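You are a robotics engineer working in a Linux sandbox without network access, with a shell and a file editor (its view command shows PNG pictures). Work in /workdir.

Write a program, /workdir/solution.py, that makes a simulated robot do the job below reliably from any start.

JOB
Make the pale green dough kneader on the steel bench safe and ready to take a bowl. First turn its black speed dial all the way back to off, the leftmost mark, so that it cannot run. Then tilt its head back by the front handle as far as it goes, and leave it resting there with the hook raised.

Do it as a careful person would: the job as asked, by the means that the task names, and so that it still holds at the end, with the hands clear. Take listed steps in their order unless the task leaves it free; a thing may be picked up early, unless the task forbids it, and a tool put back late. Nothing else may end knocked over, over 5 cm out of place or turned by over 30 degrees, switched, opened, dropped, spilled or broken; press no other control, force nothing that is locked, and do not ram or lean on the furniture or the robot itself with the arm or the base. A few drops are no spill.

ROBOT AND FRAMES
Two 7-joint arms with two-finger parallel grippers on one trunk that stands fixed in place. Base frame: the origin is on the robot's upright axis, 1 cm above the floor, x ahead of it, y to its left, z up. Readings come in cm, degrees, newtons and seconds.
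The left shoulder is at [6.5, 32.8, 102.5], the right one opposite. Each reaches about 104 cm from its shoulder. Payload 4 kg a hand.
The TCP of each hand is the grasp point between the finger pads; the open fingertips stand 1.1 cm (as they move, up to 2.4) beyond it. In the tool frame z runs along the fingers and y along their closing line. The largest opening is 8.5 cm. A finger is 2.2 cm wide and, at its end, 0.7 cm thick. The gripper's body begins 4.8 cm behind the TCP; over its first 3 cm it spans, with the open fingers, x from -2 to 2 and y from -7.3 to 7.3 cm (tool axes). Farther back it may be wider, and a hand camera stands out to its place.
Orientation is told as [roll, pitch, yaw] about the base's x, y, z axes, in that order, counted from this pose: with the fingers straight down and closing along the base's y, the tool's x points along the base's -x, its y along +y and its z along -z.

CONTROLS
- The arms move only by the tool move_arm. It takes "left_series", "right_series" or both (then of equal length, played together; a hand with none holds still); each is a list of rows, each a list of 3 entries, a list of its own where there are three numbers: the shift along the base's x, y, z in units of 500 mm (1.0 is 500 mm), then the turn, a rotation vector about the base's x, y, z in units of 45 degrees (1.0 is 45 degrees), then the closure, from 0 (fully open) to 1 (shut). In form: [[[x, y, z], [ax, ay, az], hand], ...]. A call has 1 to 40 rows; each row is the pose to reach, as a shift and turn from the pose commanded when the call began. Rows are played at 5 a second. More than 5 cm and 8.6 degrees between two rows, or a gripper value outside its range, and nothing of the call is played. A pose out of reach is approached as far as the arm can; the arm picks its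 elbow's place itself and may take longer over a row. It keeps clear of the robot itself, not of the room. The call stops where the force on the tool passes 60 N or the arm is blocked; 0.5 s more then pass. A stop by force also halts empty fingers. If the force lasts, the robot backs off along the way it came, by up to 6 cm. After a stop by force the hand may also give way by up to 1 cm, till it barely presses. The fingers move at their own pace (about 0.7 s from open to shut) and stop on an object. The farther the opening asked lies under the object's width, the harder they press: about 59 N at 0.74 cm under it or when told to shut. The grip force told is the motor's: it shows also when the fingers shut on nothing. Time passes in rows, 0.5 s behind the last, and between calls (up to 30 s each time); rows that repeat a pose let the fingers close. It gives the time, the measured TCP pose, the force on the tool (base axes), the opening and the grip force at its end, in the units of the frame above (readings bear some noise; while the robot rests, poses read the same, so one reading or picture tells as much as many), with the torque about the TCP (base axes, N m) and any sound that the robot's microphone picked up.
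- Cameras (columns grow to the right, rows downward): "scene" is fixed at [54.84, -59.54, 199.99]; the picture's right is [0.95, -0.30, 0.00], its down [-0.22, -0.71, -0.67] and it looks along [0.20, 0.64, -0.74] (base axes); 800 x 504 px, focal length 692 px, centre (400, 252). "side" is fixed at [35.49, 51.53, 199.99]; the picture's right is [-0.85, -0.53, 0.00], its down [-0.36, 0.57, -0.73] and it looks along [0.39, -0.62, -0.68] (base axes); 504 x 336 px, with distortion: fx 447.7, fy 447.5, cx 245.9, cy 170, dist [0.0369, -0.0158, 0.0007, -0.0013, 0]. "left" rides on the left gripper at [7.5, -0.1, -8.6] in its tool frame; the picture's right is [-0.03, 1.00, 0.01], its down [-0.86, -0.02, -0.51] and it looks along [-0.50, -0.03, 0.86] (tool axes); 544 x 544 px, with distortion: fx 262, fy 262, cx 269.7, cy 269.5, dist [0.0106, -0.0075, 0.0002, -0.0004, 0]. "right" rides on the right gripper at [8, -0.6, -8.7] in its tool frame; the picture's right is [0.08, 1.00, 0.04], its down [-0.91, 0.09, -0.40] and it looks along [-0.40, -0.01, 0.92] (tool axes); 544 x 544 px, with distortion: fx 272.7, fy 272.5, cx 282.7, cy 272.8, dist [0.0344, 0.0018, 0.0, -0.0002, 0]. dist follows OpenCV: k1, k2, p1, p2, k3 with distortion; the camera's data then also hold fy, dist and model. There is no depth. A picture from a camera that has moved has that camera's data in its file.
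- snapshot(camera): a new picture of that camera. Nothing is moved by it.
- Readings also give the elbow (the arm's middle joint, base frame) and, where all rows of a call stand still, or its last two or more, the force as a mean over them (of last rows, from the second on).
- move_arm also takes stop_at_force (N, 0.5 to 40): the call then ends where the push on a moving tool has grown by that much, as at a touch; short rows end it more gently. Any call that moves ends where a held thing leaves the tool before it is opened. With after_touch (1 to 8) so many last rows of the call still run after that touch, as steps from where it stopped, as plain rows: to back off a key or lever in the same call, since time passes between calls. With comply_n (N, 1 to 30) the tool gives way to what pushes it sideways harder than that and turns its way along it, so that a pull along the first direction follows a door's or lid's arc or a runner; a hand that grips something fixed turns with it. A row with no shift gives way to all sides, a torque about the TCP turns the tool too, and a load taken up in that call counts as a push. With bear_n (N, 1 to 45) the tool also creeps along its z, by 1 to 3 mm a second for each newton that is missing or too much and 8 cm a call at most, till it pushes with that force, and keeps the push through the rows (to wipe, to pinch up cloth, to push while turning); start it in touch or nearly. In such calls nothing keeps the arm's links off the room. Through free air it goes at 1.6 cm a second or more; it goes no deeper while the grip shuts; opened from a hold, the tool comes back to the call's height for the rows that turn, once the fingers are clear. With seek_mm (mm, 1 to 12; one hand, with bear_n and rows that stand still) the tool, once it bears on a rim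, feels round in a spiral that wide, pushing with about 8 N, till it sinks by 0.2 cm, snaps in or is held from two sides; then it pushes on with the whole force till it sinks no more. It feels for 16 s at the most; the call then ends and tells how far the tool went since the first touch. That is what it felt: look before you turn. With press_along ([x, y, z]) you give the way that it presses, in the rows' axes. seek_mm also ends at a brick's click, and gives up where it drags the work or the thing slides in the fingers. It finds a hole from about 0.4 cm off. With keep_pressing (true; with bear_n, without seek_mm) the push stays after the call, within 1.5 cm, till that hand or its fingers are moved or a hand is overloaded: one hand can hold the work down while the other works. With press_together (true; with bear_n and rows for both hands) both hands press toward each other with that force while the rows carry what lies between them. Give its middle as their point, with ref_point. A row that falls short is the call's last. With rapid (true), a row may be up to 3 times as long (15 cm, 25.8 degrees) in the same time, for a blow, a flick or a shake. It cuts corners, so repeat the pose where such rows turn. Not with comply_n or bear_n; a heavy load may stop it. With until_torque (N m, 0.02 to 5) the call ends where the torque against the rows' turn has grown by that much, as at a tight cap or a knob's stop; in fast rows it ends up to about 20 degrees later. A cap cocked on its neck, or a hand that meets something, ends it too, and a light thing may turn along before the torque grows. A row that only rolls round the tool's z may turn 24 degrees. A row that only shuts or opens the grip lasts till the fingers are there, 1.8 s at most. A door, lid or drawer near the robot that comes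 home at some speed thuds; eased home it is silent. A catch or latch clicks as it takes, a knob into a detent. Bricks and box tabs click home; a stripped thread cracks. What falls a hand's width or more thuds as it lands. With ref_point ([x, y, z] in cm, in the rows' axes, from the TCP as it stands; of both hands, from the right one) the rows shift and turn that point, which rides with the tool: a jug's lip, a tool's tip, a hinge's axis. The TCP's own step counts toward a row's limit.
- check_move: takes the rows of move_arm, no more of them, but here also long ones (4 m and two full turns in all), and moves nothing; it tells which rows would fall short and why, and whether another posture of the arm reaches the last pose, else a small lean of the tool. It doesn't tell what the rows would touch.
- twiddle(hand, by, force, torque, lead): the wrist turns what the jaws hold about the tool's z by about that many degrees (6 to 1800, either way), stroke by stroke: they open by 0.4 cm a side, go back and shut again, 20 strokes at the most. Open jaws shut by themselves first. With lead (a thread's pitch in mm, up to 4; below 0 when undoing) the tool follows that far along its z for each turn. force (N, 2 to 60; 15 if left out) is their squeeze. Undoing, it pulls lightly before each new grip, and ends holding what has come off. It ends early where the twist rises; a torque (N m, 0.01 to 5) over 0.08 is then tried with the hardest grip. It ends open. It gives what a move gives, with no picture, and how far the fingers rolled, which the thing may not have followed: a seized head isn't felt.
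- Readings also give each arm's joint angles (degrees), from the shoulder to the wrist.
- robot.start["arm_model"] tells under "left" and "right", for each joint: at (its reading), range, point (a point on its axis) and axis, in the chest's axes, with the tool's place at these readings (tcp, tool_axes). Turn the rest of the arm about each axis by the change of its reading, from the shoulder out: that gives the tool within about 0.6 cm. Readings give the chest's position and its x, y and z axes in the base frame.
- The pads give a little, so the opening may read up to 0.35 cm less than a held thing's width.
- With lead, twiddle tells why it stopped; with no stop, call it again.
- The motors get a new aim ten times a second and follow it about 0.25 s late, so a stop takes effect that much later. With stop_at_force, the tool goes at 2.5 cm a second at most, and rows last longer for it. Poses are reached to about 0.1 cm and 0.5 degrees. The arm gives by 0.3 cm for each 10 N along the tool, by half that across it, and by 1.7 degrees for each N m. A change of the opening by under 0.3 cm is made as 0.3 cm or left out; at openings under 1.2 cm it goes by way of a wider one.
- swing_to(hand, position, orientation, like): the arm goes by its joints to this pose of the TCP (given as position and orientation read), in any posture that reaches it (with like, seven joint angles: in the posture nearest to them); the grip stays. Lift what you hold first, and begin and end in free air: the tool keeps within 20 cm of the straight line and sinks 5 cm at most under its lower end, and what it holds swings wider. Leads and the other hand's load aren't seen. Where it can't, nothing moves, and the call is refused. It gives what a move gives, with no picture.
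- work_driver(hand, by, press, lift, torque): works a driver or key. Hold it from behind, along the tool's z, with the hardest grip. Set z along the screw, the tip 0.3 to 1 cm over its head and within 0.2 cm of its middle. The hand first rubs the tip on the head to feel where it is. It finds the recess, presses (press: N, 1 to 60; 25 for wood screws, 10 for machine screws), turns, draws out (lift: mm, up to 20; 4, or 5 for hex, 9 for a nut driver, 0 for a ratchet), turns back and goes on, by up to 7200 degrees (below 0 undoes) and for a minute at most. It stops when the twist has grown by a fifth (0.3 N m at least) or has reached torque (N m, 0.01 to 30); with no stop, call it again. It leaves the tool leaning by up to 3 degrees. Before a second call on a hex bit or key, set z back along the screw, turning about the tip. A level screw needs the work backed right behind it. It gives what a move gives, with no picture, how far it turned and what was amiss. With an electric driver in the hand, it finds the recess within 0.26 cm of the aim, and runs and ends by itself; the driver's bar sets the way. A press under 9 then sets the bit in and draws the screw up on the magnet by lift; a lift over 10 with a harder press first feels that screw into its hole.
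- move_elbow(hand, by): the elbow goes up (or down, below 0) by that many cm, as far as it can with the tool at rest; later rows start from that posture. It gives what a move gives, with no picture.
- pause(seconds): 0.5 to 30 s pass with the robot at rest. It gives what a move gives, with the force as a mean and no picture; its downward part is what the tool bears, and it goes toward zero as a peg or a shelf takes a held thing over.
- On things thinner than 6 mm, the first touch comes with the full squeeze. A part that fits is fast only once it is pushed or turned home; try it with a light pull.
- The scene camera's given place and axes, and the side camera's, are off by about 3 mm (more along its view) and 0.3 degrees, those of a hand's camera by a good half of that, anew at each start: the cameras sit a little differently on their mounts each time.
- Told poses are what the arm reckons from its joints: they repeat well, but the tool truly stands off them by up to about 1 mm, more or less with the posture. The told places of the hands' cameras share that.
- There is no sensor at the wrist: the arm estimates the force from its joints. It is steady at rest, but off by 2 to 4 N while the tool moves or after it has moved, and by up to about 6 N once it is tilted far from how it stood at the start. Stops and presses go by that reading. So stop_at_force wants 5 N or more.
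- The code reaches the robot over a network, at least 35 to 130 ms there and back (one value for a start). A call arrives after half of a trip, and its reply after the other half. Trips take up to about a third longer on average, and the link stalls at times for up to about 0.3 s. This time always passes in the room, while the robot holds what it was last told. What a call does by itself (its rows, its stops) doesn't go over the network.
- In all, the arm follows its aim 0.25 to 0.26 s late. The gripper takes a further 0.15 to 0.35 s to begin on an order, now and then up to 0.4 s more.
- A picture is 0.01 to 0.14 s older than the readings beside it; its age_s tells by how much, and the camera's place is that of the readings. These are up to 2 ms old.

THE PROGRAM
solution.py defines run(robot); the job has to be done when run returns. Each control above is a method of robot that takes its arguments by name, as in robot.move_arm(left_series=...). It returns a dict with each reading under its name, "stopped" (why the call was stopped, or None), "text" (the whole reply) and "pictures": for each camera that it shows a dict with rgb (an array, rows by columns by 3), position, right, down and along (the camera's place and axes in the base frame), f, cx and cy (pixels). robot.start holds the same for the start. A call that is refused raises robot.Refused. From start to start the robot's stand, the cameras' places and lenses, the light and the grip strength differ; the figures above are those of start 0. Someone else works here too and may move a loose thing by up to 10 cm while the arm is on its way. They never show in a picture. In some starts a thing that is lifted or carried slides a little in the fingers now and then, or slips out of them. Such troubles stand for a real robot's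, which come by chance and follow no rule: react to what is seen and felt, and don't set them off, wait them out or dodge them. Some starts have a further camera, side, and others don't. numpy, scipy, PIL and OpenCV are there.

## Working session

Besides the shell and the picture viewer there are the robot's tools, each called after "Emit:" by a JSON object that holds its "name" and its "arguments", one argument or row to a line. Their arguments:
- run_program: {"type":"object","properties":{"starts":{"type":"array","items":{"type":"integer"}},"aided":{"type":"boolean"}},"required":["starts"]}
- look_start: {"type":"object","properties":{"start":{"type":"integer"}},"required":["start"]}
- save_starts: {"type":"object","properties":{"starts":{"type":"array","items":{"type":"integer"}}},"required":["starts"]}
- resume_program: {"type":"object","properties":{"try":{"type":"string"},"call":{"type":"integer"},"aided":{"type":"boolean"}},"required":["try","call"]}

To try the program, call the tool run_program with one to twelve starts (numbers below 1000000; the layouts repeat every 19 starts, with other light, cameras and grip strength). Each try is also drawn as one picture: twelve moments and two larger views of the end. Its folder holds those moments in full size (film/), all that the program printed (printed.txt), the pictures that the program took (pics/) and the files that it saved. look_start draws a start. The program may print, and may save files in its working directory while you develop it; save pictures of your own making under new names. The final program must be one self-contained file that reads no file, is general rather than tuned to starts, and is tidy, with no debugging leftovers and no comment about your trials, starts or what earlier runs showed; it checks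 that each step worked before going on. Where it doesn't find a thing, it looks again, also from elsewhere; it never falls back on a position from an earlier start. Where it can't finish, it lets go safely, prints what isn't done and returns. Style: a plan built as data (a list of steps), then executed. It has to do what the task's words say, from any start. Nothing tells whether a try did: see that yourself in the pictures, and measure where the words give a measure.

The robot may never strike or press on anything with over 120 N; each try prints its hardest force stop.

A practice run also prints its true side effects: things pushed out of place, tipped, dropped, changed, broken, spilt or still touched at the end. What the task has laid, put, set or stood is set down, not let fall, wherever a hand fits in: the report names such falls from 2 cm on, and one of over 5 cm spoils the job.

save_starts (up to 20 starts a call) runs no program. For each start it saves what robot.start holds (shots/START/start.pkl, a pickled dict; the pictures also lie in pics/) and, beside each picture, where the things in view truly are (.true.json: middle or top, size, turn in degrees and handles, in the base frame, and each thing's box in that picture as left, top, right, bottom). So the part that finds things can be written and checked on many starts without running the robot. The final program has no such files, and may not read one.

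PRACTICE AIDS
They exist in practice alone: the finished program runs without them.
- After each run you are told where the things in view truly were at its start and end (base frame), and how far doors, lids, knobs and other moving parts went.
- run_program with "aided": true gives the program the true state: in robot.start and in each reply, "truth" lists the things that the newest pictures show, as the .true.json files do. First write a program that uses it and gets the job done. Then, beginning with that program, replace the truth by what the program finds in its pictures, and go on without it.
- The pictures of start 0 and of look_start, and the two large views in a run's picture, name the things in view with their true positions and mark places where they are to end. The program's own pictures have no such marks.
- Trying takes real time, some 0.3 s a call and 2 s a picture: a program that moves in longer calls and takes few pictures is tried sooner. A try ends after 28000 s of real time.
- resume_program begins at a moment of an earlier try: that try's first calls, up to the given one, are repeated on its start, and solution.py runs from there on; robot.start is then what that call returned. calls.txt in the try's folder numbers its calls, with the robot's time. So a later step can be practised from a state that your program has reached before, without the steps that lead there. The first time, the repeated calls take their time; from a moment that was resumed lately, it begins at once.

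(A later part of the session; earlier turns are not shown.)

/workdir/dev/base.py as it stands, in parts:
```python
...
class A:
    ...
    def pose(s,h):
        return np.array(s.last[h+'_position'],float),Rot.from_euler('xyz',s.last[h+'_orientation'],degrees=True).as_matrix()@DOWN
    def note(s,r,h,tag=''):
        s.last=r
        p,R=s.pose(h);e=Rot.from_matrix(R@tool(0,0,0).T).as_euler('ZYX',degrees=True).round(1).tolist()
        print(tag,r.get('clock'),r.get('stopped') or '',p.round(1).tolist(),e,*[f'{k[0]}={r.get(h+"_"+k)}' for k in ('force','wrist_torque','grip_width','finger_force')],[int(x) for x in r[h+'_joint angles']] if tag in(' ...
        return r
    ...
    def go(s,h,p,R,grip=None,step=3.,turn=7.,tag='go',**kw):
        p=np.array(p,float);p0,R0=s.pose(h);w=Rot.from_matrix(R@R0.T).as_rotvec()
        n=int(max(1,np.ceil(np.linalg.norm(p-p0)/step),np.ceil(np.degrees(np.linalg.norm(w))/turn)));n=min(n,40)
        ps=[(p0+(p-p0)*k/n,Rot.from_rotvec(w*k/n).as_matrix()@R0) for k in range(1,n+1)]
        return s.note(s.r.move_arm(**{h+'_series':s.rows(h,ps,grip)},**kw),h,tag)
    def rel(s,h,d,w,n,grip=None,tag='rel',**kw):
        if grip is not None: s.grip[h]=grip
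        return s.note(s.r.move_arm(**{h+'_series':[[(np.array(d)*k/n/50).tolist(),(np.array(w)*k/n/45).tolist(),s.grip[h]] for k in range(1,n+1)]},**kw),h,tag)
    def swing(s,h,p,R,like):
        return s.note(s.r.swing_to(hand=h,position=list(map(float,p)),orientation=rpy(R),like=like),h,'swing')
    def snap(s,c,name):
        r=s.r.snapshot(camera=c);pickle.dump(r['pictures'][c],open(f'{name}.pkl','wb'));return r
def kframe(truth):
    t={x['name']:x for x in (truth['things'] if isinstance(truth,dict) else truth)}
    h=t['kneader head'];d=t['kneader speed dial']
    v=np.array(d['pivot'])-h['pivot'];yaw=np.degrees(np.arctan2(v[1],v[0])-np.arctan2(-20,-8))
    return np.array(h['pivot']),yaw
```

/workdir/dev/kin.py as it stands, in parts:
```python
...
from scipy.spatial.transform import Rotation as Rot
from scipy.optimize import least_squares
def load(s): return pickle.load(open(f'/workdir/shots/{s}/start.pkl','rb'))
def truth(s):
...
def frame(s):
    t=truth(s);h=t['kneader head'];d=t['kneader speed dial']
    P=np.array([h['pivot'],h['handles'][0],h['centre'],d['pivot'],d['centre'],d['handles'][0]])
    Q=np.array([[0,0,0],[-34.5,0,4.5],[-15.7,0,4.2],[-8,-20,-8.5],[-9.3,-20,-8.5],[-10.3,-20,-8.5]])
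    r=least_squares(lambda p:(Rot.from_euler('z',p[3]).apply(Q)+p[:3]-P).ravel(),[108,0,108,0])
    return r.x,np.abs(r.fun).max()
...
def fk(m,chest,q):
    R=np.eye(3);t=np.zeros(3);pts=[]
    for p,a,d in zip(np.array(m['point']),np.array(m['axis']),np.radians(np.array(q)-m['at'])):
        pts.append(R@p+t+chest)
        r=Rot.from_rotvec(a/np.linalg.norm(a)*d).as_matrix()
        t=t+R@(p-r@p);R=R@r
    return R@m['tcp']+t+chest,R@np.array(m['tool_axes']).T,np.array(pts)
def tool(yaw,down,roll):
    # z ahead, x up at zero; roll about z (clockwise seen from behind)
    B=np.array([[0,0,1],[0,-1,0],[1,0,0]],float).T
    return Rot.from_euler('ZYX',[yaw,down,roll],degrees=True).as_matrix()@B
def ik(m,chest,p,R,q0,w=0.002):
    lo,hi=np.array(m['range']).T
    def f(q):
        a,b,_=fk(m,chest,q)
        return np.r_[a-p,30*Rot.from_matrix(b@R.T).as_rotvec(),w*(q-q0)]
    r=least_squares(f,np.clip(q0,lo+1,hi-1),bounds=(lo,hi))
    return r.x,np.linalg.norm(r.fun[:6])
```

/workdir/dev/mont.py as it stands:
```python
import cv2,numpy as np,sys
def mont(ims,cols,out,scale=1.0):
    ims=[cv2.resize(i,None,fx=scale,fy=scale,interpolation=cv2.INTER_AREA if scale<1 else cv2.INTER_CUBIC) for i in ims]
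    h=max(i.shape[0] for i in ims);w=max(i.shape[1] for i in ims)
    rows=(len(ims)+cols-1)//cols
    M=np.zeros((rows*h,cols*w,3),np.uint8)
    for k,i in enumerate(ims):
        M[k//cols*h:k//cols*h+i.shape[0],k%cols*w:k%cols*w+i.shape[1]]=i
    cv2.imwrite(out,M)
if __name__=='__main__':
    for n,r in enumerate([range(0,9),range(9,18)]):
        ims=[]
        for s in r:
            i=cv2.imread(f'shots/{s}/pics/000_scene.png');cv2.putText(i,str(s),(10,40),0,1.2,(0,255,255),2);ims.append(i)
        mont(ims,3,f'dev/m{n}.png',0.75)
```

View /workdir/dev/a.png

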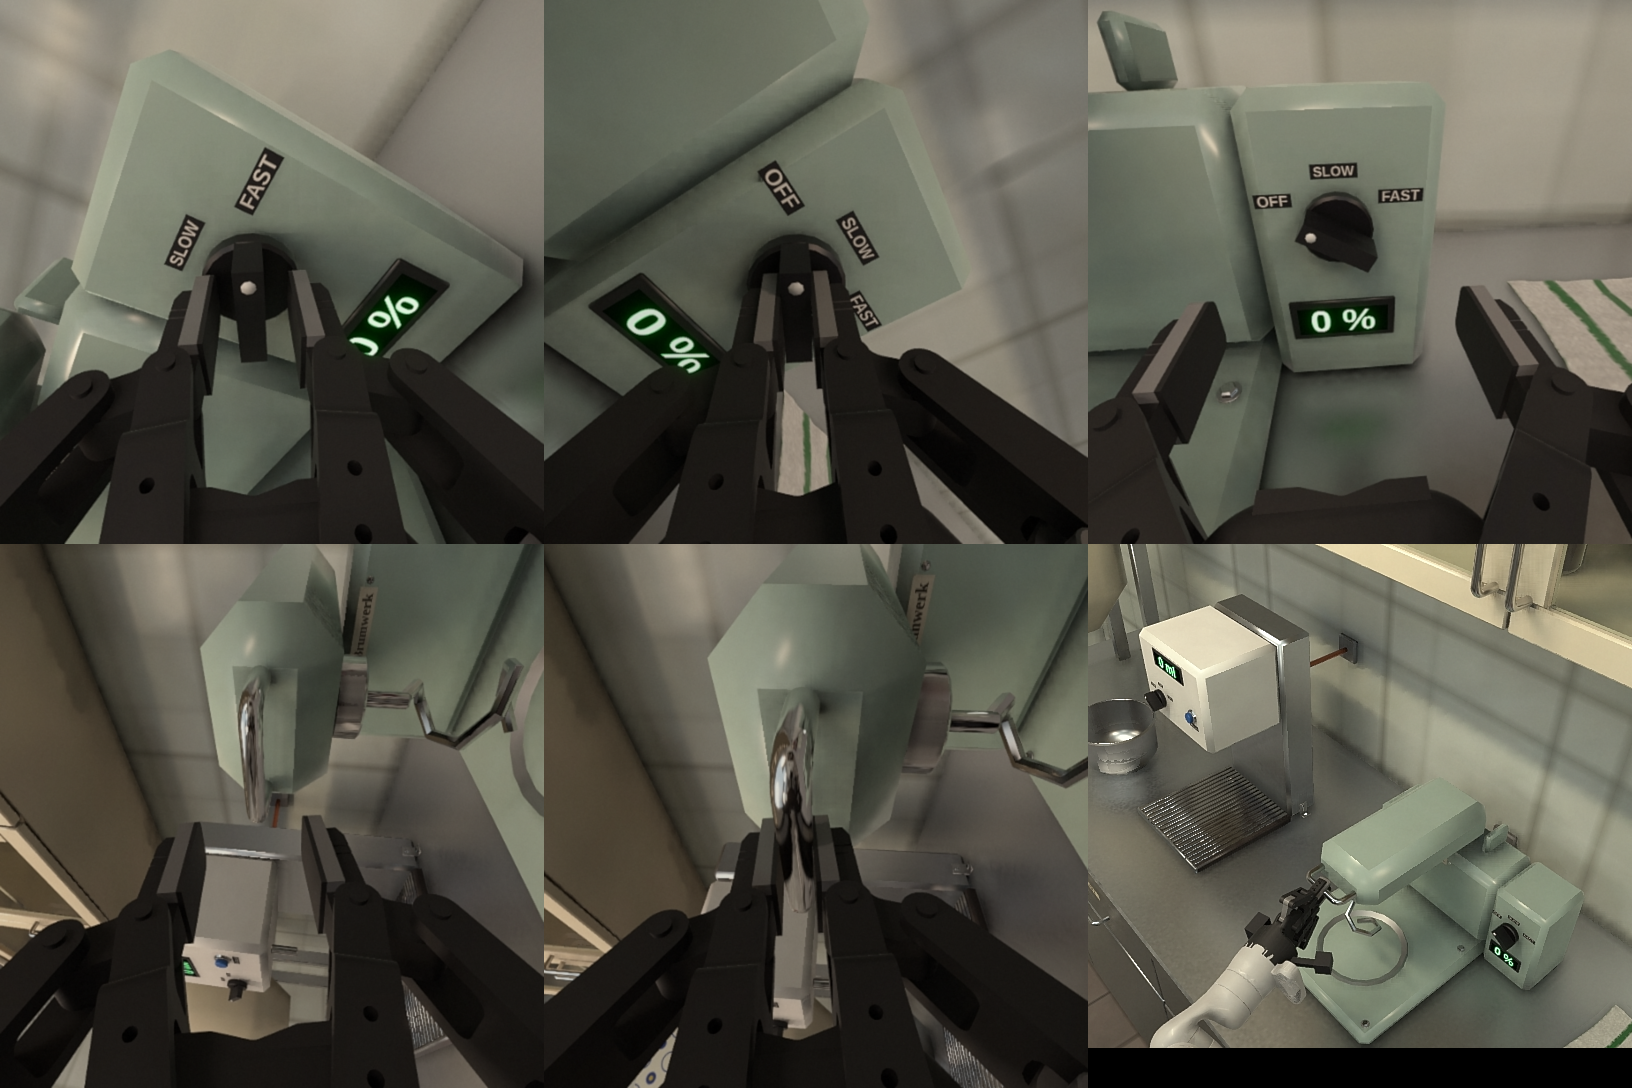

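```bash
cd /workdir; sed -n 42,56p runs/003_start3/calls.txt; cat dev/base.py > solution.py; cat >> solution.py <<'E'
def run(robot):
    a=A(robot);Z=np.zeros(3);a.grip['right']=1
    o,yaw=np.array([112.5,-.9,109.4]),-2.9;K=Rot.from_euler('z',yaw,degrees=True).as_matrix()
    W=lambda *p:o+K@np.array(p,float)
    H=lambda t:W(*Rot.from_euler('y',t,degrees=True).apply([-34.5,0,4.5]))
    def show():
        r=robot.pause(seconds=1);print('    ',r['right_position'],r['right_mean force'],r['right_joint angles'])
    show()
    T=[0,.25,.5,1,1.5,2,3,4,5,6]
    for t0,t1 in zip(T,T[1:]):
        r=a.rel('right',H(t1)-H(t0),Z,2,tag=f'lift{t1}');show()
        if r['stopped']:print(r['text'][-900:]);break
E
```

```text
42 52.6 s snapshot
43 55.8 s move_arm
44 55.8 s snapshot
45 60.1 s move_arm
46 60.2 s snapshot
47 62.5 s move_arm
48 63.7 s move_arm
49 64.8 s move_arm
50 66.0 s move_arm
51 67.6 s move_arm
52 67.7 s snapshot
53 67.7 s snapshot
54 67.8 s snapshot
55 70.2 s move_arm
56 72.5 s move_arm
```

Emit:
{"name": "resume_program", "arguments": {
  "try": "003_start3",
  "call": 47,
  "aided": true
}}

```text
start 3: the program ran to its end; ended at 87 s after 19 calls; force stops 0; side effects: kneader head is still touched; kneader head was not taken as far as it goes; picture: runs/004_start3/film.png
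truly, at the start (base frame, cm): kneader speed dial middle [102.2, -20.4, 101.0], turned to 120.0 degrees (shut 0.0, open 120.0); kneader head middle [96.8, -0.1, 113.6], turned to -0.0 degrees (shut 0.0, open 55.0)
truly, at the end (base frame, cm): kneader speed dial middle [102.2, -20.4, 101.0], turned to -0.0 degrees (shut 0.0, open 120.0); kneader head middle [96.8, -0.1, 113.7], turned to 0.3 degrees (shut 0.0, open 55.0); dough hook middle [87.8, 0.5, 100.4], turned to -0.0 degrees (shut 0.0, open 360.0); sieve drawer middle [74.4, 1.0, 73.5], slid to -0.0 (shut 0.0, open 36.8)
truly, parts that move: kneader speed dial turns from 0 (shut) to 120 (open) degrees: 120 at the start, 0 to 120 on the way, -0 at the end; kneader head turns from 0 (shut) to 55 (open) degrees: -0 at the start, -0 to 0.3 on the way, 0.3 at the end; dough hook turns from 0 (shut) to 360 (open) degrees: -0 at the start, -0 to -0 on the way, -0 at the end; sieve drawer slides from 0 (shut) to 368 (open) mm: -0 at the start, -0 to -0 on the way, -0 at the end
     [77.1, 0.8, 113.78] [0.08, -4.06, 0.62] [18.1, 47.7, -25.0, 95.1, -20.0, -69.0, -56.7]
lift0.25 65.0  [77.1, 0.8, 113.8] [11.9, -10.1, 87.5] f=[0.9, -5.0, -0.1] w=[0.25, -0.27, 1.54] g=1.15 f=82.8  
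     [77.1, 0.8, 113.79] [0.41, -3.96, -0.92] [18.1, 47.6, -25.1, 95.1, -20.0, -68.9, -56.7]
lift0.5 67.5  [77.1, 0.8, 113.8] [12.0, -9.9, 87.5] f=[0.8, -5.2, -4.8] w=[0.22, -0.23, 1.57] g=1.15 f=82.5  
     [77.1, 0.8, 113.79] [0.3, -4.1, -7.03] [18.0, 47.5, -25.1, 95.2, -20.1, -68.6, -56.7]
lift1 70.0  [77.1, 0.8, 113.8] [12.1, -9.8, 87.5] f=[-1.3, -4.5, -12.6] w=[0.39, -0.41, 1.14] g=1.15 f=82.5  
     [77.1, 0.8, 113.81] [-1.99, -3.41, -12.9] [17.9, 47.3, -25.2, 95.3, -20.1, -68.2, -56.6]
lift1.5 72.5  [77.1, 0.8, 113.8] [12.2, -9.5, 87.5] f=[-5.2, -3.1, -16.1] w=[0.1, 0.03, -0.49] g=1.15 f=82.8  
     [77.11, 0.79, 113.83] [-4.74, -4.33, -15.62] [17.8, 47.1, -25.2, 95.3, -20.2, -67.8, -56.6]
lift2 75.0  [77.1, 0.8, 113.8] [12.3, -9.3, 87.5] f=[-4.7, -5.6, -17.1] w=[0.41, -0.09, 1.55] g=1.15 f=82.8  
     [77.11, 0.77, 113.87] [-4.94, -4.45, -17.17] [17.8, 47.0, -25.3, 95.3, -20.3, -67.5, -56.5]
lift3 77.5  [77.1, 0.8, 113.9] [12.3, -9.0, 87.5] f=[-10.0, -5.6, -18.8] w=[0.14, 0.4, -0.28] g=1.15 f=82.7  
     [77.12, 0.76, 113.9] [-9.98, -6.14, -18.64] [17.7, 46.7, -25.4, 95.2, -20.6, -66.9, -56.3]
lift4 80.0  [77.1, 0.8, 113.9] [12.4, -8.6, 87.6] f=[-13.0, -8.1, -19.3] w=[0.41, -0.14, 1.38] g=1.15 f=82.6  
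     [77.13, 0.76, 113.94] [-13.44, -6.92, -19.11] [17.5, 46.5, -25.6, 95.2, -20.9, -66.2, -56.2]
lift5 82.5  [77.2, 0.8, 114.0] [12.5, -8.2, 87.6] f=[-20.0, -8.5, -19.8] w=[0.39, -0.14, -0.27] g=1.15 f=82.8  
     [77.15, 0.81, 114.0] [-18.51, -8.92, -19.97] [17.4, 46.2, -25.7, 95.2, -21.1, -65.6, -56.0]
lift6 85.0  [77.2, 0.8, 114.0] [12.5, -7.8, 87.7] f=[-24.8, -10.3, -21.3] w=[0.37, -0.13, -0.12] g=1.15 f=82.5  
     [77.13, 0.78, 114.04] [-23.87, -10.99, -20.91] [17.3, 46.0, -25.8, 95.1, -21.4, -65.0, -55.8]
```

```bash
cd /workdir; head -22 $(ls -d runs/*|tail -1)/printed.txt | cut -c1-220
```

```text
     [77.1, 0.8, 113.78] [0.08, -4.06, 0.62] [18.1, 47.7, -25.0, 95.1, -20.0, -69.0, -56.7]
lift0.25 65.0  [77.1, 0.8, 113.8] [11.9, -10.1, 87.5] f=[0.9, -5.0, -0.1] w=[0.25, -0.27, 1.54] g=1.15 f=82.8  
     [77.1, 0.8, 113.79] [0.41, -3.96, -0.92] [18.1, 47.6, -25.1, 95.1, -20.0, -68.9, -56.7]
lift0.5 67.5  [77.1, 0.8, 113.8] [12.0, -9.9, 87.5] f=[0.8, -5.2, -4.8] w=[0.22, -0.23, 1.57] g=1.15 f=82.5  
     [77.1, 0.8, 113.79] [0.3, -4.1, -7.03] [18.0, 47.5, -25.1, 95.2, -20.1, -68.6, -56.7]
lift1 70.0  [77.1, 0.8, 113.8] [12.1, -9.8, 87.5] f=[-1.3, -4.5, -12.6] w=[0.39, -0.41, 1.14] g=1.15 f=82.5  
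     [77.1, 0.8, 113.81] [-1.99, -3.41, -12.9] [17.9, 47.3, -25.2, 95.3, -20.1, -68.2, -56.6]
lift1.5 72.5  [77.1, 0.8, 113.8] [12.2, -9.5, 87.5] f=[-5.2, -3.1, -16.1] w=[0.1, 0.03, -0.49] g=1.15 f=82.8  
     [77.11, 0.79, 113.83] [-4.74, -4.33, -15.62] [17.8, 47.1, -25.2, 95.3, -20.2, -67.8, -56.6]
lift2 75.0  [77.1, 0.8, 113.8] [12.3, -9.3, 87.5] f=[-4.7, -5.6, -17.1] w=[0.41, -0.09, 1.55] g=1.15 f=82.8  
     [77.11, 0.77, 113.87] [-4.94, -4.45, -17.17] [17.8, 47.0, -25.3, 95.3, -20.3, -67.5, -56.5]
lift3 77.5  [77.1, 0.8, 113.9] [12.3, -9.0, 87.5] f=[-10.0, -5.6, -18.8] w=[0.14, 0.4, -0.28] g=1.15 f=82.7  
     [77.12, 0.76, 113.9] [-9.98, -6.14, -18.64] [17.7, 46.7, -25.4, 95.2, -20.6, -66.9, -56.3]
lift4 80.0  [77.1, 0.8, 113.9] [12.4, -8.6, 87.6] f=[-13.0, -8.1, -19.3] w=[0.41, -0.14, 1.38] g=1.15 f=82.6  
     [77.13, 0.76, 113.94] [-13.44, -6.92, -19.11] [17.5, 46.5, -25.6, 95.2, -20.9, -66.2, -56.2]
lift5 82.5  [77.2, 0.8, 114.0] [12.5, -8.2, 87.6] f=[-20.0, -8.5, -19.8] w=[0.39, -0.14, -0.27] g=1.15 f=82.8  
     [77.15, 0.81, 114.0] [-18.51, -8.92, -19.97] [17.4, 46.2, -25.7, 95.2, -21.1, -65.6, -56.0]
lift6 85.0  [77.2, 0.8, 114.0] [12.5, -7.8, 87.7] f=[-24.8, -10.3, -21.3] w=[0.37, -0.13, -0.12] g=1.15 f=82.5  
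     [77.13, 0.78, 114.04] [-23.87, -10.99, -20.91] [17.3, 46.0, -25.8, 95.1, -21.4, -65.0, -55.8]
```

```bash
cd /workdir; cat >> dev/kin.py <<'E'
def jac(m,chest,q,off=0):
    R=np.eye(3);t=np.zeros(3);pts=[];axs=[]
    for p,a,d in zip(np.array(m['point']),np.array(m['axis']),np.radians(np.array(q)-m['at'])):
        pts.append(R@p+t+chest);axs.append(R@a)
        r=Rot.from_rotvec(a/np.linalg.norm(a)*d).as_matrix()
        t=t+R@(p-r@p);R=R@r
    Rt=R@np.array(m['tool_axes']).T
    tcp=R@m['tcp']+t+chest;pts=np.array(pts);axs=np.array(axs)
    J=np.cross(axs,tcp+off*Rt[:,2]-pts)/100
    nx=np.vstack([pts[1:],tcp])
    com=[pts[0]*.5+pts[1]*.5,pts[1]*.52+pts[2]*.48,pts[2]*.44+pts[3]*.56,pts[3]*.64+pts[4]*.36,pts[4]*.4+pts[5]*.6,pts[5]+4.5*Rt[:,2],pts[5]+14*Rt[:,2],pts[5]+22.5*Rt[:,2]]
    ms=[1.38,1.16,1.16,.93,.68,.68,.5,1.0]
    g=np.array([sum(axs[j]@np.cross((com[k]-pts[j])/100,[0,0,9.81*ms[k]]) for k in range(j,8)) for j in range(7)])
    return J,g
E
cat > dev/t4.py <<'E'
from vis import *
import re,sys
s=load(3);m=s['arm_model']['right'];c=np.array(s['chest position'])
F0=None
for l in open('../runs/004_start3/printed.txt'):
    if l.startswith('    '):
        p,F,q=[np.array(eval(x)) for x in re.findall(r'\[.*?\]',l)]
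        if F0 is None:F0=F
        J,g=jac(m,c,q,1);print(-J@(F-F0))
print(g)
E
cd dev; python3 t4.py
```

```text
[0. 0. 0. 0. 0. 0. 0.]
[ 0.04 -1.26 -0.16 -0.65  0.23 -0.44 -0.  ]
[ 0.1  -6.07 -0.69 -3.52  1.17 -2.07 -0.  ]
[ -1.17 -10.47  -0.43  -6.79   1.7   -3.75  -0.  ]
[ -1.44 -12.29  -0.45  -8.63   2.11  -4.31  -0.  ]
[ -1.43 -13.49  -0.59  -9.41   2.36  -4.71  -0.  ]
[ -1.93 -14.02  -0.33 -11.15   2.61  -4.79  -0.  ]
[ -2.54 -13.99   0.04 -12.13   2.63  -4.79  -0.  ]
[ -2.82 -14.02   0.24 -13.6    2.86  -4.7   -0.  ]
[ -3.15 -14.1    0.46 -15.18   3.12  -4.63   0.  ]
[  0.   -22.93  -3.    -8.61   1.51  -2.69   0.  ]
```

```bash
cd /workdir; sed -i 's/.68,.68,.5,1.0\]/.68,.68,.5,1.45]/' dev/kin.py; cat > dev/t5.py <<'E'
from vis import *
from scipy.optimize import minimize
LIM=np.array([39,39,39,39,8.5,8.5,8.5])
def gripR(p,yaw,down,side):
    ax=Rot.from_euler('z',p[3]).apply([0,1,0])
    z=tool(np.degrees(p[3])+yaw,down,0)[:,2];y=np.cross(ax,z)*side;y/=np.linalg.norm(y)
    return np.c_[np.cross(y,z),y,z]
def H(p,t): return W(p,Rot.from_euler('y',t,degrees=True).apply([-34.5,0,4.5]))
def cap(m,c,q,p,t):
    J,g=jac(m,c,q,1);d=H(p,t+.1)-H(p,t);d/=np.linalg.norm(d);a=J@d
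    return (LIM-np.sign(a)*g)/np.maximum(np.abs(a),.02)
if __name__=='__main__':
  for st,h in ((3,'right'),(3,'left'),(16,'left'),(16,'right'),(4,'left'),(8,'right')):
    s=load(st);m=s['arm_model'][h];c=np.array(s['chest position']);p=frame(st)[0];sg=1 if h=='right' else -1
    res=[]
    rng=np.random.default_rng(0)
    for yaw in (-30,-15,0,15,30):
      for down in (-15,0,15):
        R=gripR(p,yaw,down,sg)
        for q3 in (-90,-70,-50,50,70,90):
            az=-sg*20
            q0=np.array([-az+q3*.6 if h=='right' else az+q3*.6,40+abs(q3)*.5,q3,90,0,rng.choice([-20,20]),0.])
            q,e=ik(m,c,H(p,0)-R[:,2],R,q0,np.array([1,1,10,1,.2,.2,.2])*.002)
            if e<.1:
                k=cap(m,c,q,p,0);res.append((k.min().round(1),k.argmin()+1,yaw,down,q.round(),fk(m,c,q)[2][3].round()))
    res.sort(key=lambda r:-r[0]);print(st,h)
    for r in res[:6]:print('  ',*r)
E
cd dev; time python3 t5.py
```

```text
3 right
   34.9 2 0 0 [  79.   72.   88.   86.   13.   -4. -175.] [ 15.   6. 115.]
   33.5 2 15 0 [  75.   70.   89.   97.   15.  -33. -175.] [ 17.   5. 116.]
   31.0 2 0 15 [  74.   52.   69.   79. -175.  -10.   35.] [ 16.  -1. 128.]
   30.9 2 15 -15 [  74.   83.   90.   97.  -19.  -39. -155.] [ 19.   7. 107.]
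   30.3 2 15 15 [  69.   45.   65.   89.   43.  -14. -175.] [ 18.  -5. 132.]
   30.2 2 15 15 [  69.   45.   65.   89.   43.  -14. -175.] [ 18.  -5. 132.]
3 left
   37.0 2 0 0 [  77.   71.   90.   94.   14.  -19. -175.] [ 16.  -6. 115.]
   34.3 2 15 0 [  78.   74.   89.   80. -175.  -11.   11.] [ 15.  -7. 113.]
   34.0 2 0 -15 [  76.   83.   90.   94.  -31.  -26. -145.] [ 17.  -7. 107.]
   32.5 2 0 15 [  71.   47.   65.   86.   42.   -1. -175.] [ 17.   4. 131.]
   31.3 6 15 0 [  76.   63.   70.   80. -112.  -20.  -38.] [ 16.  -3. 121.]
   30.6 2 -15 15 [  66.   45.   67.   92.   46.  -26. -175.] [ 19.   6. 132.]
16 left
   60.8 2 0 15 [  73.   46.   79.  101.   40.  -11. -175.] [ 16.   4. 131.]
   54.0 2 15 15 [  72.   48.   70.   89. -140.  -18.    4.] [ 17.   3. 130.]
   47.6 2 -30 15 [-36.  43. -70. 103. -32. -25. -31.] [ 28.  50. 134.]
   46.4 3 0 0 [  74.   67.   90.  109.    7.  -27. -164.] [ 18.  -4. 118.]
   46.2 5 -15 15 [  63.   37.   70.  107.   37.  -30. -159.] [ 19.  11. 136.]
   43.0 5 0 -15 [  72.   82.   90.  110.  -24.  -35. -152.] [ 20.  -6. 108.]
16 right
   23.3 2 15 0 [  79.   71.   86.   84.   15.  -25. -175.] [ 15.   6. 116.]
   22.5 2 0 0 [  82.   73.   85.   73. -175.   -3.   12.] [ 13.   7. 114.]
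   22.1 2 15 0 [  76.   61.   70.   84.   -3.  -24. -143.] [ 16.   3. 122.]
   21.7 2 15 -15 [  78.   84.   90.   84.  -24.  -31. -151.] [ 16.   8. 106.]
   20.2 2 15 -15 [  75.   72.   70.   84.  -31.  -40. -123.] [ 17.   6. 115.]
   20.1 2 30 0 [  72.   70.   85.   87.   18.  -51. -175.] [ 20.   4. 117.]
4 left
   62.1 3 0 15 [  82.   48.   81.  103.   38.   -7. -175.] [ 11.   2. 130.]
   60.1 2 15 15 [  80.   48.   70.   91. -139.  -22.    1.] [ 12.   2. 130.]
   46.1 3 0 0 [  84.   67.   90.  110.    3.  -23. -160.] [ 12.  -6. 118.]
   43.1 3 15 0 [  85.   72.   90.   97. -143.   -8.  -19.] [ 11.  -7. 115.]
   42.8 6 -30 15 [-30.  40. -70. 108. -32. -31. -35.] [ 29.  47. 135.]
   40.4 6 0 -15 [  81.   83.   90.  111.  -28.  -31. -148.] [ 14.  -8. 107.]
8 right
   54.4 2 15 15 [  77.   46.   80.  104.   41.  -24. -175.] [ 14.  -4. 131.]
   46.6 6 0 15 [  79.   45.   70.   95. -109.   -7.  -27.] [ 13.  -4. 132.]
   44.2 6 15 15 [  74.   39.   70.  104.   26.  -19. -154.] [ 14.  -7. 135.]
   43.4 3 0 0 [  83.   70.   90.  102.   -1.  -12. -158.] [ 12.   6. 116.]
   42.8 5 -15 15 [  78.   53.   70.   81. -153.  -29.   11.] [ 14.  -0. 127.]
   42.0 3 -15 0 [  83.   74.   91.   87.   11.   17. -175.] [ 12.   7. 113.]
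real	0m18.210s
user	0m18.054s
sys	0m0.116s
```

```bash
cd /workdir; python3 - <<'E'
k=open('dev/kin.py').read()
extra=k[k.index('def fk('):]
open('dev/base2.py','w').write(open('dev/base.py').read().replace("if k not in s.r.start and 'allow' not in k","if k=='heard'")+'from scipy.optimize import least_squares\n'+extra+'''
LIM=np.array([39,39,39,39,8.5,8.5,8.5])
def dial(a,W,K,yaw):
    Z=np.zeros(3)
    a.swing('right',W(-46,-23,11),tool(20,15,0),[5,15,0,125,0,-30,0]);a.snap('right','r0')
    a.go('right',W(-30,-20,-5),tool(yaw,5,0))
    for k,r in enumerate((-60,60)):
        a.go('right',W(-17,-20,-8.5),tool(yaw,0,r));a.snap('right',f'd{k}')
    a.go('right',W(-15,-20,-8.5),tool(yaw,0,60),grip=.68)
    a.go('right',W(-11.9,-20,-8.5),tool(yaw,0,60),step=.5,stop_at_force=8)
    a.rel('right',Z,Z,5,grip=.92,tag='grip')
    a.rel('right',Z,-110*K[:,0],14)
    a.rel('right',Z,-20*K[:,0],20,until_torque=.6)
    a.rel('right',Z,Z,5,grip=.68,tag='open')
    a.rel('right',-5*K[:,0],Z,4)
    a.go('right',W(-17,-20,-8.5),tool(yaw,0,0),grip=0);a.snap('right','d6')
    a.go('right',W(-30,-20,-5),tool(yaw,5,0))
    a.go('right',[55,-36,120],tool(0,10,0))
''')
E
cat dev/base2.py > solution.py; cat >> solution.py <<'E'
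def run(robot):
    a=A(robot);Z=np.zeros(3)
    o,yaw=kframe(robot.start['truth']);K=Rot.from_euler('z',yaw,degrees=True).as_matrix()
    W=lambda *p:o+K@np.array(p,float)
    dial(a,W,K,yaw)
    H=lambda t:W(*Rot.from_euler('y',t,degrees=True).apply([-34.5,0,4.5]))
    h='left';m=robot.start['arm_model'][h];c=np.array(robot.start['chest position'])
    ax=-K[:,1];z=tool(yaw-3,0,0)[:,2];y=-np.cross(ax,z);y/=np.linalg.norm(y)
    R=np.c_[np.cross(y,z),y,z]
    q,e=ik(m,c,H(0)-8*z,R,np.array([77,65,88,100,14,-25,5.]),np.array([1,1,10,1,.2,.2,.01])*.002)
    if abs(q[6])>90:
        R=R@np.diag([-1,-1,1]);q,e=ik(m,c,H(0)-8*z,R,np.array([77,65,88,100,14,-25,5.]),np.array([1,1,10,1,.2,.2,.2])*.002)
    print(q.round(),e)
    a.swing(h,H(0)-16*z,R,ik(m,c,H(0)-16*z,R,q,np.array([1,1,10,1,.2,.2,.2])*.002)[0].tolist());a.snap(h,'h0')
    a.go(h,H(0)-6*z,R,grip=.55);a.snap(h,'h1')
    a.go(h,H(0)-1*z,R,step=.5,stop_at_force=8)
    r=a.rel(h,Z,Z,5,grip=1,tag='grip');F0=np.array(r[h+'_mean force'])
    T=[0,1,2,3,4,5,7,10,15,20,25,30,35,40,45,48,50,52,53,54,55,56,57]
    for t0,t1 in zip(T,T[1:]):
        r=a.rel(h,H(t1)-H(t0),Z,3,tag=f'lift{t1}')
        J,g=jac(m,c,r[h+'_joint angles'],1);v=K.T@(a.pose(h)[0]+z-o);th=np.arctan2(v[2],-v[0]);F=K.T@(np.array(r[h+'_force'])-F0)
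        print('     th %.1f r %.2f Ft %.1f Fr %.1f'%(np.degrees(th)-7.43,np.hypot(v[0],v[2]),F@[np.sin(th),0,np.cos(th)],F@[-np.cos(th),0,np.sin(th)]),(g-J@(K@F)).round(1),np.round(r[h+'_joint angles']))
        if r['stopped']:break
    a.snap(h,'h3');a.snap('scene','s1')
    if r['stopped'] and t1<50:return
    a.rel(h,Z,Z,5,grip=.65,tag='top')
    a.rel(h,-8*z,Z,8);a.snap(h,'h4')
    a.rel(h,-18*z,Z,8,grip=0);a.snap(h,'h5')
    robot.pause(seconds=5);a.snap('scene','s3')
E
```

```text
(no output)
```

Emit:
{"name": "run_program", "arguments": {
  "starts": [3,16],
  "aided": true
}}

```text
start 3: the program ran to its end; ended at 62 s after 32 calls; force stops 0; side effects: kneader head is still touched; kneader head was not taken as far as it goes; picture: runs/005_start3/film.png
truly, at the start (base frame, cm): kneader speed dial middle [102.2, -20.4, 101.0], turned to 120.0 degrees (shut 0.0, open 120.0); kneader head middle [96.8, -0.1, 113.6], turned to -0.0 degrees (shut 0.0, open 55.0)
truly, at the end (base frame, cm): kneader speed dial middle [102.2, -20.4, 101.0], turned to 0.0 degrees (shut 0.0, open 120.0); kneader head middle [96.8, -0.1, 113.8], turned to 0.5 degrees (shut 0.0, open 55.0); dough hook middle [87.8, 0.5, 100.4], turned to -0.0 degrees (shut 0.0, open 360.0); sieve drawer middle [74.4, 1.0, 73.5], slid to -0.0 (shut 0.0, open 36.8)
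truly, parts that move: kneader speed dial turns from 0 (shut) to 120 (open) degrees: 120 at the start, -0 to 120 on the way, 0 at the end; kneader head turns from 0 (shut) to 55 (open) degrees: -0 at the start, -0 to 0.5 on the way, 0.5 at the end; dough hook turns from 0 (shut) to 360 (open) degrees: -0 at the start, -0 to -0 on the way, -0 at the end; sieve drawer slides from 0 (shut) to 368 (open) mm: -0 at the start, -0 to -0 on the way, -0 at the end
0.9, -2.7, -1.8] w=[0.06, 0.0, 0.36] g=2.67 f=0.0  
go 35.6  [94.5, -20.0, 100.9] [-2.9, 0.0, 0.0] f=[0.9, -3.0, -2.1] w=[-0.08, -0.29, 0.51] g=8.53 f=0.0 [16, 61, 4, 73, -24, -45, 13] 
go 37.2  [81.5, -19.5, 104.3] [-3.1, 5.2, 0.0] f=[0.8, -2.4, -2.4] w=[-0.12, -0.23, 0.36] g=8.53 f=0.1 [20, 43, 3, 101, -27, -51, 13] 
go 40.3  [55.0, -36.0, 120.1] [0.3, 9.8, -0.1] f=[-0.8, -3.6, -1.9] w=[0.2, -0.15, 0.29] g=8.53 f=0.0 [2, -9, 10, 135, 17, -27, -12] 
[ 86.  65.  88. 108.   5. -27.  20.] 0.00010007761437239837
swing 47.5  [62.2, 2.5, 113.9] [-5.8, 0.0, 90.1] f=[-0.1, 1.1, 0.3] w=[-0.19, -0.31, 0.08] g=8.53 f=0.0 [96, 59, 87, 119, -5, -28, 35] 
go 49.4  [72.1, 1.5, 113.9] [-6.1, -0.1, 90.1] f=[-0.7, 0.3, 3.1] w=[0.08, -0.09, 0.23] g=3.85 f=0.4 [82, 61, 81, 104, -4, -26, 33] 
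go 52.2  [77.1, 0.9, 113.9] [-5.8, 0.1, 89.9] f=[-1.2, 0.2, 1.0] w=[-0.12, -0.24, 0.05] g=3.85 f=0.0 [75, 62, 78, 95, -3, -23, 33] 
grip 54.6  [77.0, 0.8, 113.9] [-5.8, 0.1, 90.0] f=[0.4, -1.2, 1.7] w=[-0.16, -0.32, 1.12] g=1.15 f=82.4  
lift1 55.7  [77.0, 0.8, 113.9] [-5.7, 0.5, 90.0] f=[-3.9, -0.9, -5.7] w=[-0.34, -0.06, 0.98] g=1.15 f=82.8  
     th 0.0 r 34.85 Ft -7.4 Fr 2.3 [ -1.9 -25.1  16.8  -8.6  -2.2  -3.1   0. ] [ 75.  62.  78.  95.  -3. -23.  33.]
lift2 56.9  [77.0, 0.8, 113.9] [-5.6, 1.0, 90.0] f=[-5.0, 1.2, -14.9] w=[-0.19, -0.34, -0.56] g=1.15 f=83.1  
     th 0.0 r 34.84 Ft -16.7 Fr 2.3 [ -0.7 -29.4  21.  -12.9  -2.9  -5.3   0. ] [ 75.  61.  78.  95.  -3. -22.  33.]
lift3 58.0  [77.0, 0.8, 114.0] [-5.6, 1.5, 90.1] f=[-8.2, 1.6, -22.4] w=[-0.38, -0.61, -0.37] g=1.15 f=83.2  
     th 0.1 r 34.84 Ft -24.6 Fr 4.5 [ -1.5 -33.   24.9 -15.9  -3.6  -6.7   0. ] [ 75.  61.  78.  95.  -2. -22.  33.]
lift4 59.2  [77.0, 0.8, 114.0] [-5.5, 2.0, 90.1] f=[-10.8, 1.5, -26.7] w=[-0.14, 0.58, 0.27] g=1.15 f=82.7  
     th 0.2 r 34.83 Ft -29.2 Fr 6.5 [ -2.4 -35.   27.2 -17.7  -3.9  -7.4   0. ] [ 75.  60.  77.  94.  -2. -21.  34.]
lift5 60.4  [77.0, 0.8, 114.0] [-5.4, 2.5, 90.1] f=[-14.5, 4.3, -32.0] w=[-0.94, -0.03, -0.48] g=1.15 f=82.6  
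     th 0.2 r 34.86 Ft -34.9 Fr 9.5 [ -1.6 -37.2  29.1 -21.5  -4.1  -9.    0. ] [ 75.  60.  77.  94.  -1. -20.  34.]
lift7 62.0 stopped in row 3 (left hand): the arm was blocked (hand on something outside); the commanded pose is now the measured one [77.0, 0.8, 114.2] [-5.3, 3.0, 90.0] f=[-1.7, 1.3, -1.9] w=[-0.41, -0.47, -0.7] g=1.15 f=82.9  
     th 0.5 r 34.84 Ft -3.4 Fr 0.7 [  0.4 -23.   13.4  -9.4  -1.4  -3.2   0. ] [ 75.  59.  76.  94.  -0. -19.  34.]

start 16: the program ran to its end; ended at 99 s after 55 calls; force stops 0; side effects: none; picture: runs/005_start16/film.png
truly, at the start (base frame, cm): kneader speed dial middle [103.0, -0.6, 100.8], turned to 120.0 degrees (shut 0.0, open 120.0); kneader head middle [94.2, 18.5, 113.5], turned to -0.0 degrees (shut 0.0, open 55.0)
truly, at the end (base frame, cm): kneader speed dial middle [103.0, -0.6, 100.8], turned to -0.0 degrees (shut 0.0, open 120.0); kneader head middle [104.3, 19.7, 124.6], turned to 55.0 degrees (shut 0.0, open 55.0); dough hook middle [88.3, 17.9, 124.2], turned to -0.1 degrees (shut 0.0, open 360.0)
truly, parts that move: kneader speed dial turns from 0 (shut) to 120 (open) degrees: 120 at the start, -0 to 120 on the way, -0 at the end; kneader head turns from 0 (shut) to 55 (open) degrees: -0 at the start, -0 to 55 on the way, 55 at the end; dough hook turns from 0 (shut) to 360 (open) degrees: -0 at the start, -0.1 to -0 on the way, -0.1 at the end; sieve drawer slides from 0 (shut) to 368 (open) mm: -0 at the start, -0 to -0 on the way, -0 at the end
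 f=[-19.4, 1.7, -14.9] w=[0.25, 0.72, -0.08] g=1.17 f=69.5  
     th 38.7 r 34.76 Ft -24.4 Fr 1.5 [ -3.1 -28.4  11.7 -21.8   0.1  -7.4   0. ] [51. 37. 60. 71.  9.  1. 50.]
lift45 75.5  [87.2, 17.6, 136.4] [4.1, 1.4, 90.4] f=[-18.9, 0.9, -15.3] w=[0.29, 0.54, -0.36] g=1.17 f=69.8  
     th 43.8 r 34.75 Ft -24.4 Fr -1.3 [ -3.6 -31.2  10.9 -21.8   0.6  -7.5   0. ] [44. 37. 53. 62. 10.  6. 52.]
lift48 76.7  [88.6, 17.8, 137.5] [4.1, 1.3, 90.5] f=[-18.9, 1.4, -15.0] w=[0.05, 0.37, 0.02] g=1.17 f=69.6  
     th 46.7 r 34.75 Ft -24.1 Fr -2.3 [ -3.2 -32.3   9.7 -21.7   0.8  -7.6   0. ] [40. 38. 48. 57. 10.  9. 53.]
lift50 77.9  [89.6, 17.9, 138.2] [4.0, 1.3, 90.5] f=[-19.0, 2.6, -14.4] w=[0.17, 0.47, -0.12] g=1.17 f=70.0  
     th 48.8 r 34.78 Ft -23.6 Fr -2.7 [ -2.2 -32.5   8.3 -21.6   0.9  -7.8   0. ] [37. 38. 45. 52. 10. 11. 54.]
lift52 79.2  [90.7, 18.0, 138.9] [4.0, 1.2, 90.5] f=[-19.9, 1.8, -12.7] w=[0.55, 0.52, -0.64] g=1.17 f=70.3  
     th 50.8 r 34.78 Ft -23.4 Fr -1.6 [ -3.  -32.    7.7 -20.2   1.1  -7.4   0. ] [34. 40. 42. 48. 10. 13. 56.]
lift53 80.4  [91.2, 18.1, 139.2] [4.0, 1.1, 90.5] f=[-20.9, 1.5, -11.6] w=[0.31, 0.61, 0.12] g=1.17 f=69.0  
     th 51.9 r 34.78 Ft -23.7 Fr -0.6 [ -3.4 -31.3   7.3 -19.3   1.1  -7.    0. ] [33. 40. 41. 46. 10. 14. 56.]
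lift54 81.6  [91.8, 18.2, 139.5] [4.1, 0.9, 90.5] f=[-19.7, 1.7, -12.0] w=[0.63, 0.41, -0.6] g=1.17 f=70.0  
     th 53.0 r 34.78 Ft -22.9 Fr -2.0 [ -3.  -32.3   7.  -19.4   1.2  -7.2   0. ] [31. 41. 40. 43.  9. 15. 56.]
lift55 82.8  [92.4, 18.2, 139.9] [4.1, 0.9, 90.6] f=[-19.1, 2.6, -12.4] w=[0.51, 0.4, -0.63] g=1.17 f=69.7  
     th 54.1 r 34.77 Ft -22.4 Fr -3.1 [ -2.1 -33.1   6.4 -19.7   1.2  -7.5   0. ] [30. 42. 39. 40.  9. 17. 57.]
lift56 84.0  [92.9, 18.3, 140.1] [4.1, 0.9, 90.6] f=[-19.3, 0.3, -12.3] w=[0.18, 0.38, 0.21] g=1.17 f=69.9  
     th 55.1 r 34.76 Ft -22.7 Fr -3.2 [ -4.1 -33.9   7.  -18.9   1.5  -7.2   0. ] [28. 43. 37. 38.  8. 18. 58.]
lift57 85.3  [93.0, 18.3, 140.2] [4.1, 0.9, 90.6] f=[-33.3, 1.3, -17.0] w=[0.2, 0.08, 0.12] g=1.17 f=69.8  
     th 55.3 r 34.76 Ft -37.1 Fr -1.1 [ -5.3 -33.1   7.2 -20.7   1.6  -8.8   0. ] [28. 43. 37. 36.  8. 19. 58.]
top 88.4  [93.0, 18.3, 140.2] [4.2, 1.1, 90.7] f=[-1.4, 1.7, 1.4] w=[0.18, 0.21, -0.26] g=3.0 f=0.0 [27, 43, 36, 36, 8, 19, 58] 
rel 90.6  [85.9, 17.9, 140.7] [4.1, -0.1, 90.4] f=[-0.3, -0.1, 1.7] w=[0.26, 0.06, 0.16] g=3.0 f=0.0  
rel 93.1  [67.9, 16.7, 140.6] [4.0, -0.1, 90.0] f=[-1.3, 1.6, 0.4] w=[0.21, -0.05, -0.12] g=8.52 f=0.1
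```

```bash
cd /workdir; sed -n 7,10p runs/005_start16/printed.txt | cut -c1-330; grep ' th ' runs/005_start16/printed.txt | head -13;  sed -n 7,10p runs/005_start3/printed.txt | cut -c1-330; grep -h heard runs/005_start16/printed.txt | cut -c1-40
```

```text
grip 22.6  [100.4, -0.7, 101.2] [7.2, -0.6, 59.9] f=[1.5, 2.1, 2.3] w=[0.01, -0.38, -0.02] g=0.99 f=23.8  
rel 26.0  [100.4, -0.8, 101.2] [7.3, 0.0, -49.9] f=[2.2, 2.3, 2.4] w=[0.16, -0.66, -0.06] g=0.99 f=23.8  {'heard': 'click'}
rel 29.5 stopped in row 13 (right hand): the torque grew by the amount asked; the commanded pose is now the measured one [100.4, -0.9, 101.2] [7.3, -0.1, -60.1] f=[3.0, 3.9, -0.1] w=[0.69, -0.83, -0.07] g=0.99 f=32.3  {'heard': 'click'}
open 32.5  [100.4, -0.9, 101.1] [7.3, -0.2, -61.0] f=[2.5, 0.7, -1.2] w=[0.01, -0.59, 0.04] g=2.67 f=0.1  
     th 0.1 r 34.80 Ft -8.1 Fr 2.0 [ -2.1 -21.1  15.7  -9.9  -2.8  -4.2   0. ] [ 71.  54.  76. 110.  -8. -32.  45.]
     th 0.1 r 34.80 Ft -19.0 Fr 0.8 [ -0.8 -25.   20.1 -14.9  -3.8  -7.2   0. ] [ 71.  54.  76. 110.  -8. -31.  45.]
     th 0.5 r 34.80 Ft -25.2 Fr 1.9 [ -0.7 -27.   22.6 -18.1  -4.2  -8.7   0. ] [ 72.  53.  76. 110.  -7. -30.  45.]
     th 1.3 r 34.79 Ft -27.3 Fr 1.2 [ -1.7 -27.8  24.  -18.5  -4.4  -8.9   0. ] [ 72.  52.  77. 109.  -7. -29.  45.]
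     th 2.2 r 34.78 Ft -26.3 Fr 2.8 [ -2.7 -27.3  23.6 -18.4  -4.2  -8.5   0. ] [ 72.  51.  77. 108.  -6. -27.  46.]
     th 4.5 r 34.82 Ft -26.3 Fr 1.0 [ -2.9 -27.1  23.3 -19.   -3.9  -8.5   0. ] [ 72.  49.  77. 107.  -4. -25.  46.]
     th 7.5 r 34.84 Ft -26.1 Fr 4.0 [ -4.3 -26.6  22.7 -19.7  -3.5  -8.2   0. ] [ 72.  47.  78. 105.  -3. -23.  47.]
     th 12.8 r 34.89 Ft -27.4 Fr 5.0 [ -4.9 -26.5  21.7 -21.4  -2.9  -8.3   0. ] [ 71.  44.  78. 101.  -1. -19.  48.]
     th 18.1 r 34.86 Ft -25.4 Fr 2.5 [ -3.6 -26.1  19.2 -22.   -2.1  -8.2   0. ] [ 69.  42.  76.  96.   2. -16.  48.]
     th 23.1 r 34.84 Ft -26.6 Fr 2.5 [ -3.5 -26.6  17.8 -23.2  -1.5  -8.4   0. ] [ 66.  40.  74.  91.   4. -12.  48.]
     th 28.4 r 34.77 Ft -25.8 Fr 2.3 [ -2.8 -26.8  15.3 -23.3  -0.9  -8.2   0. ] [62. 38. 71. 85.  6. -8. 49.]
     th 33.5 r 34.77 Ft -27.0 Fr 1.5 [ -3.8 -28.5  14.5 -23.3  -0.4  -8.    0. ] [57. 37. 66. 78.  8. -4. 49.]
     th 38.7 r 34.76 Ft -24.4 Fr 1.5 [ -3.1 -28.4  11.7 -21.8   0.1  -7.4   0. ] [51. 37. 60. 71.  9.  1. 50.]
grip 23.5  [99.7, -20.3, 101.0] [-3.0, -0.2, 59.9] f=[0.6, -2.5, 1.0] w=[-0.25, 0.41, 1.31] g=1.0 f=41.3  
rel 26.8  [99.7, -20.3, 101.0] [-2.8, 0.0, -50.1] f=[4.6, 0.2, 0.5] w=[0.11, 0.33, 0.02] g=1.0 f=40.9  {'heard': 'click'}
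rel 29.9 stopped in row 13 (right hand): the torque grew by the amount asked; the commanded pose is now the measured one [99.7, -20.3, 101.0] [-2.4, -0.3, -60.2] f=[2.0, -1.9, -1.2] w=[0.0, -0.05, -0.19] g=1.0 f=41.2  {'heard': 'click'}
open 31.9  [99.7, -20.3, 101.0] [-2.4, -0.3, -60.2] f=[1.1, -3.4, -3.2] w=[-0.05, -0.37, 0.24] g=2.67 f=0.0  
rel 26.0  [100.4, -0.8, 101.2] [7.3, 0.0
rel 29.5 stopped in row 13 (right hand):
```

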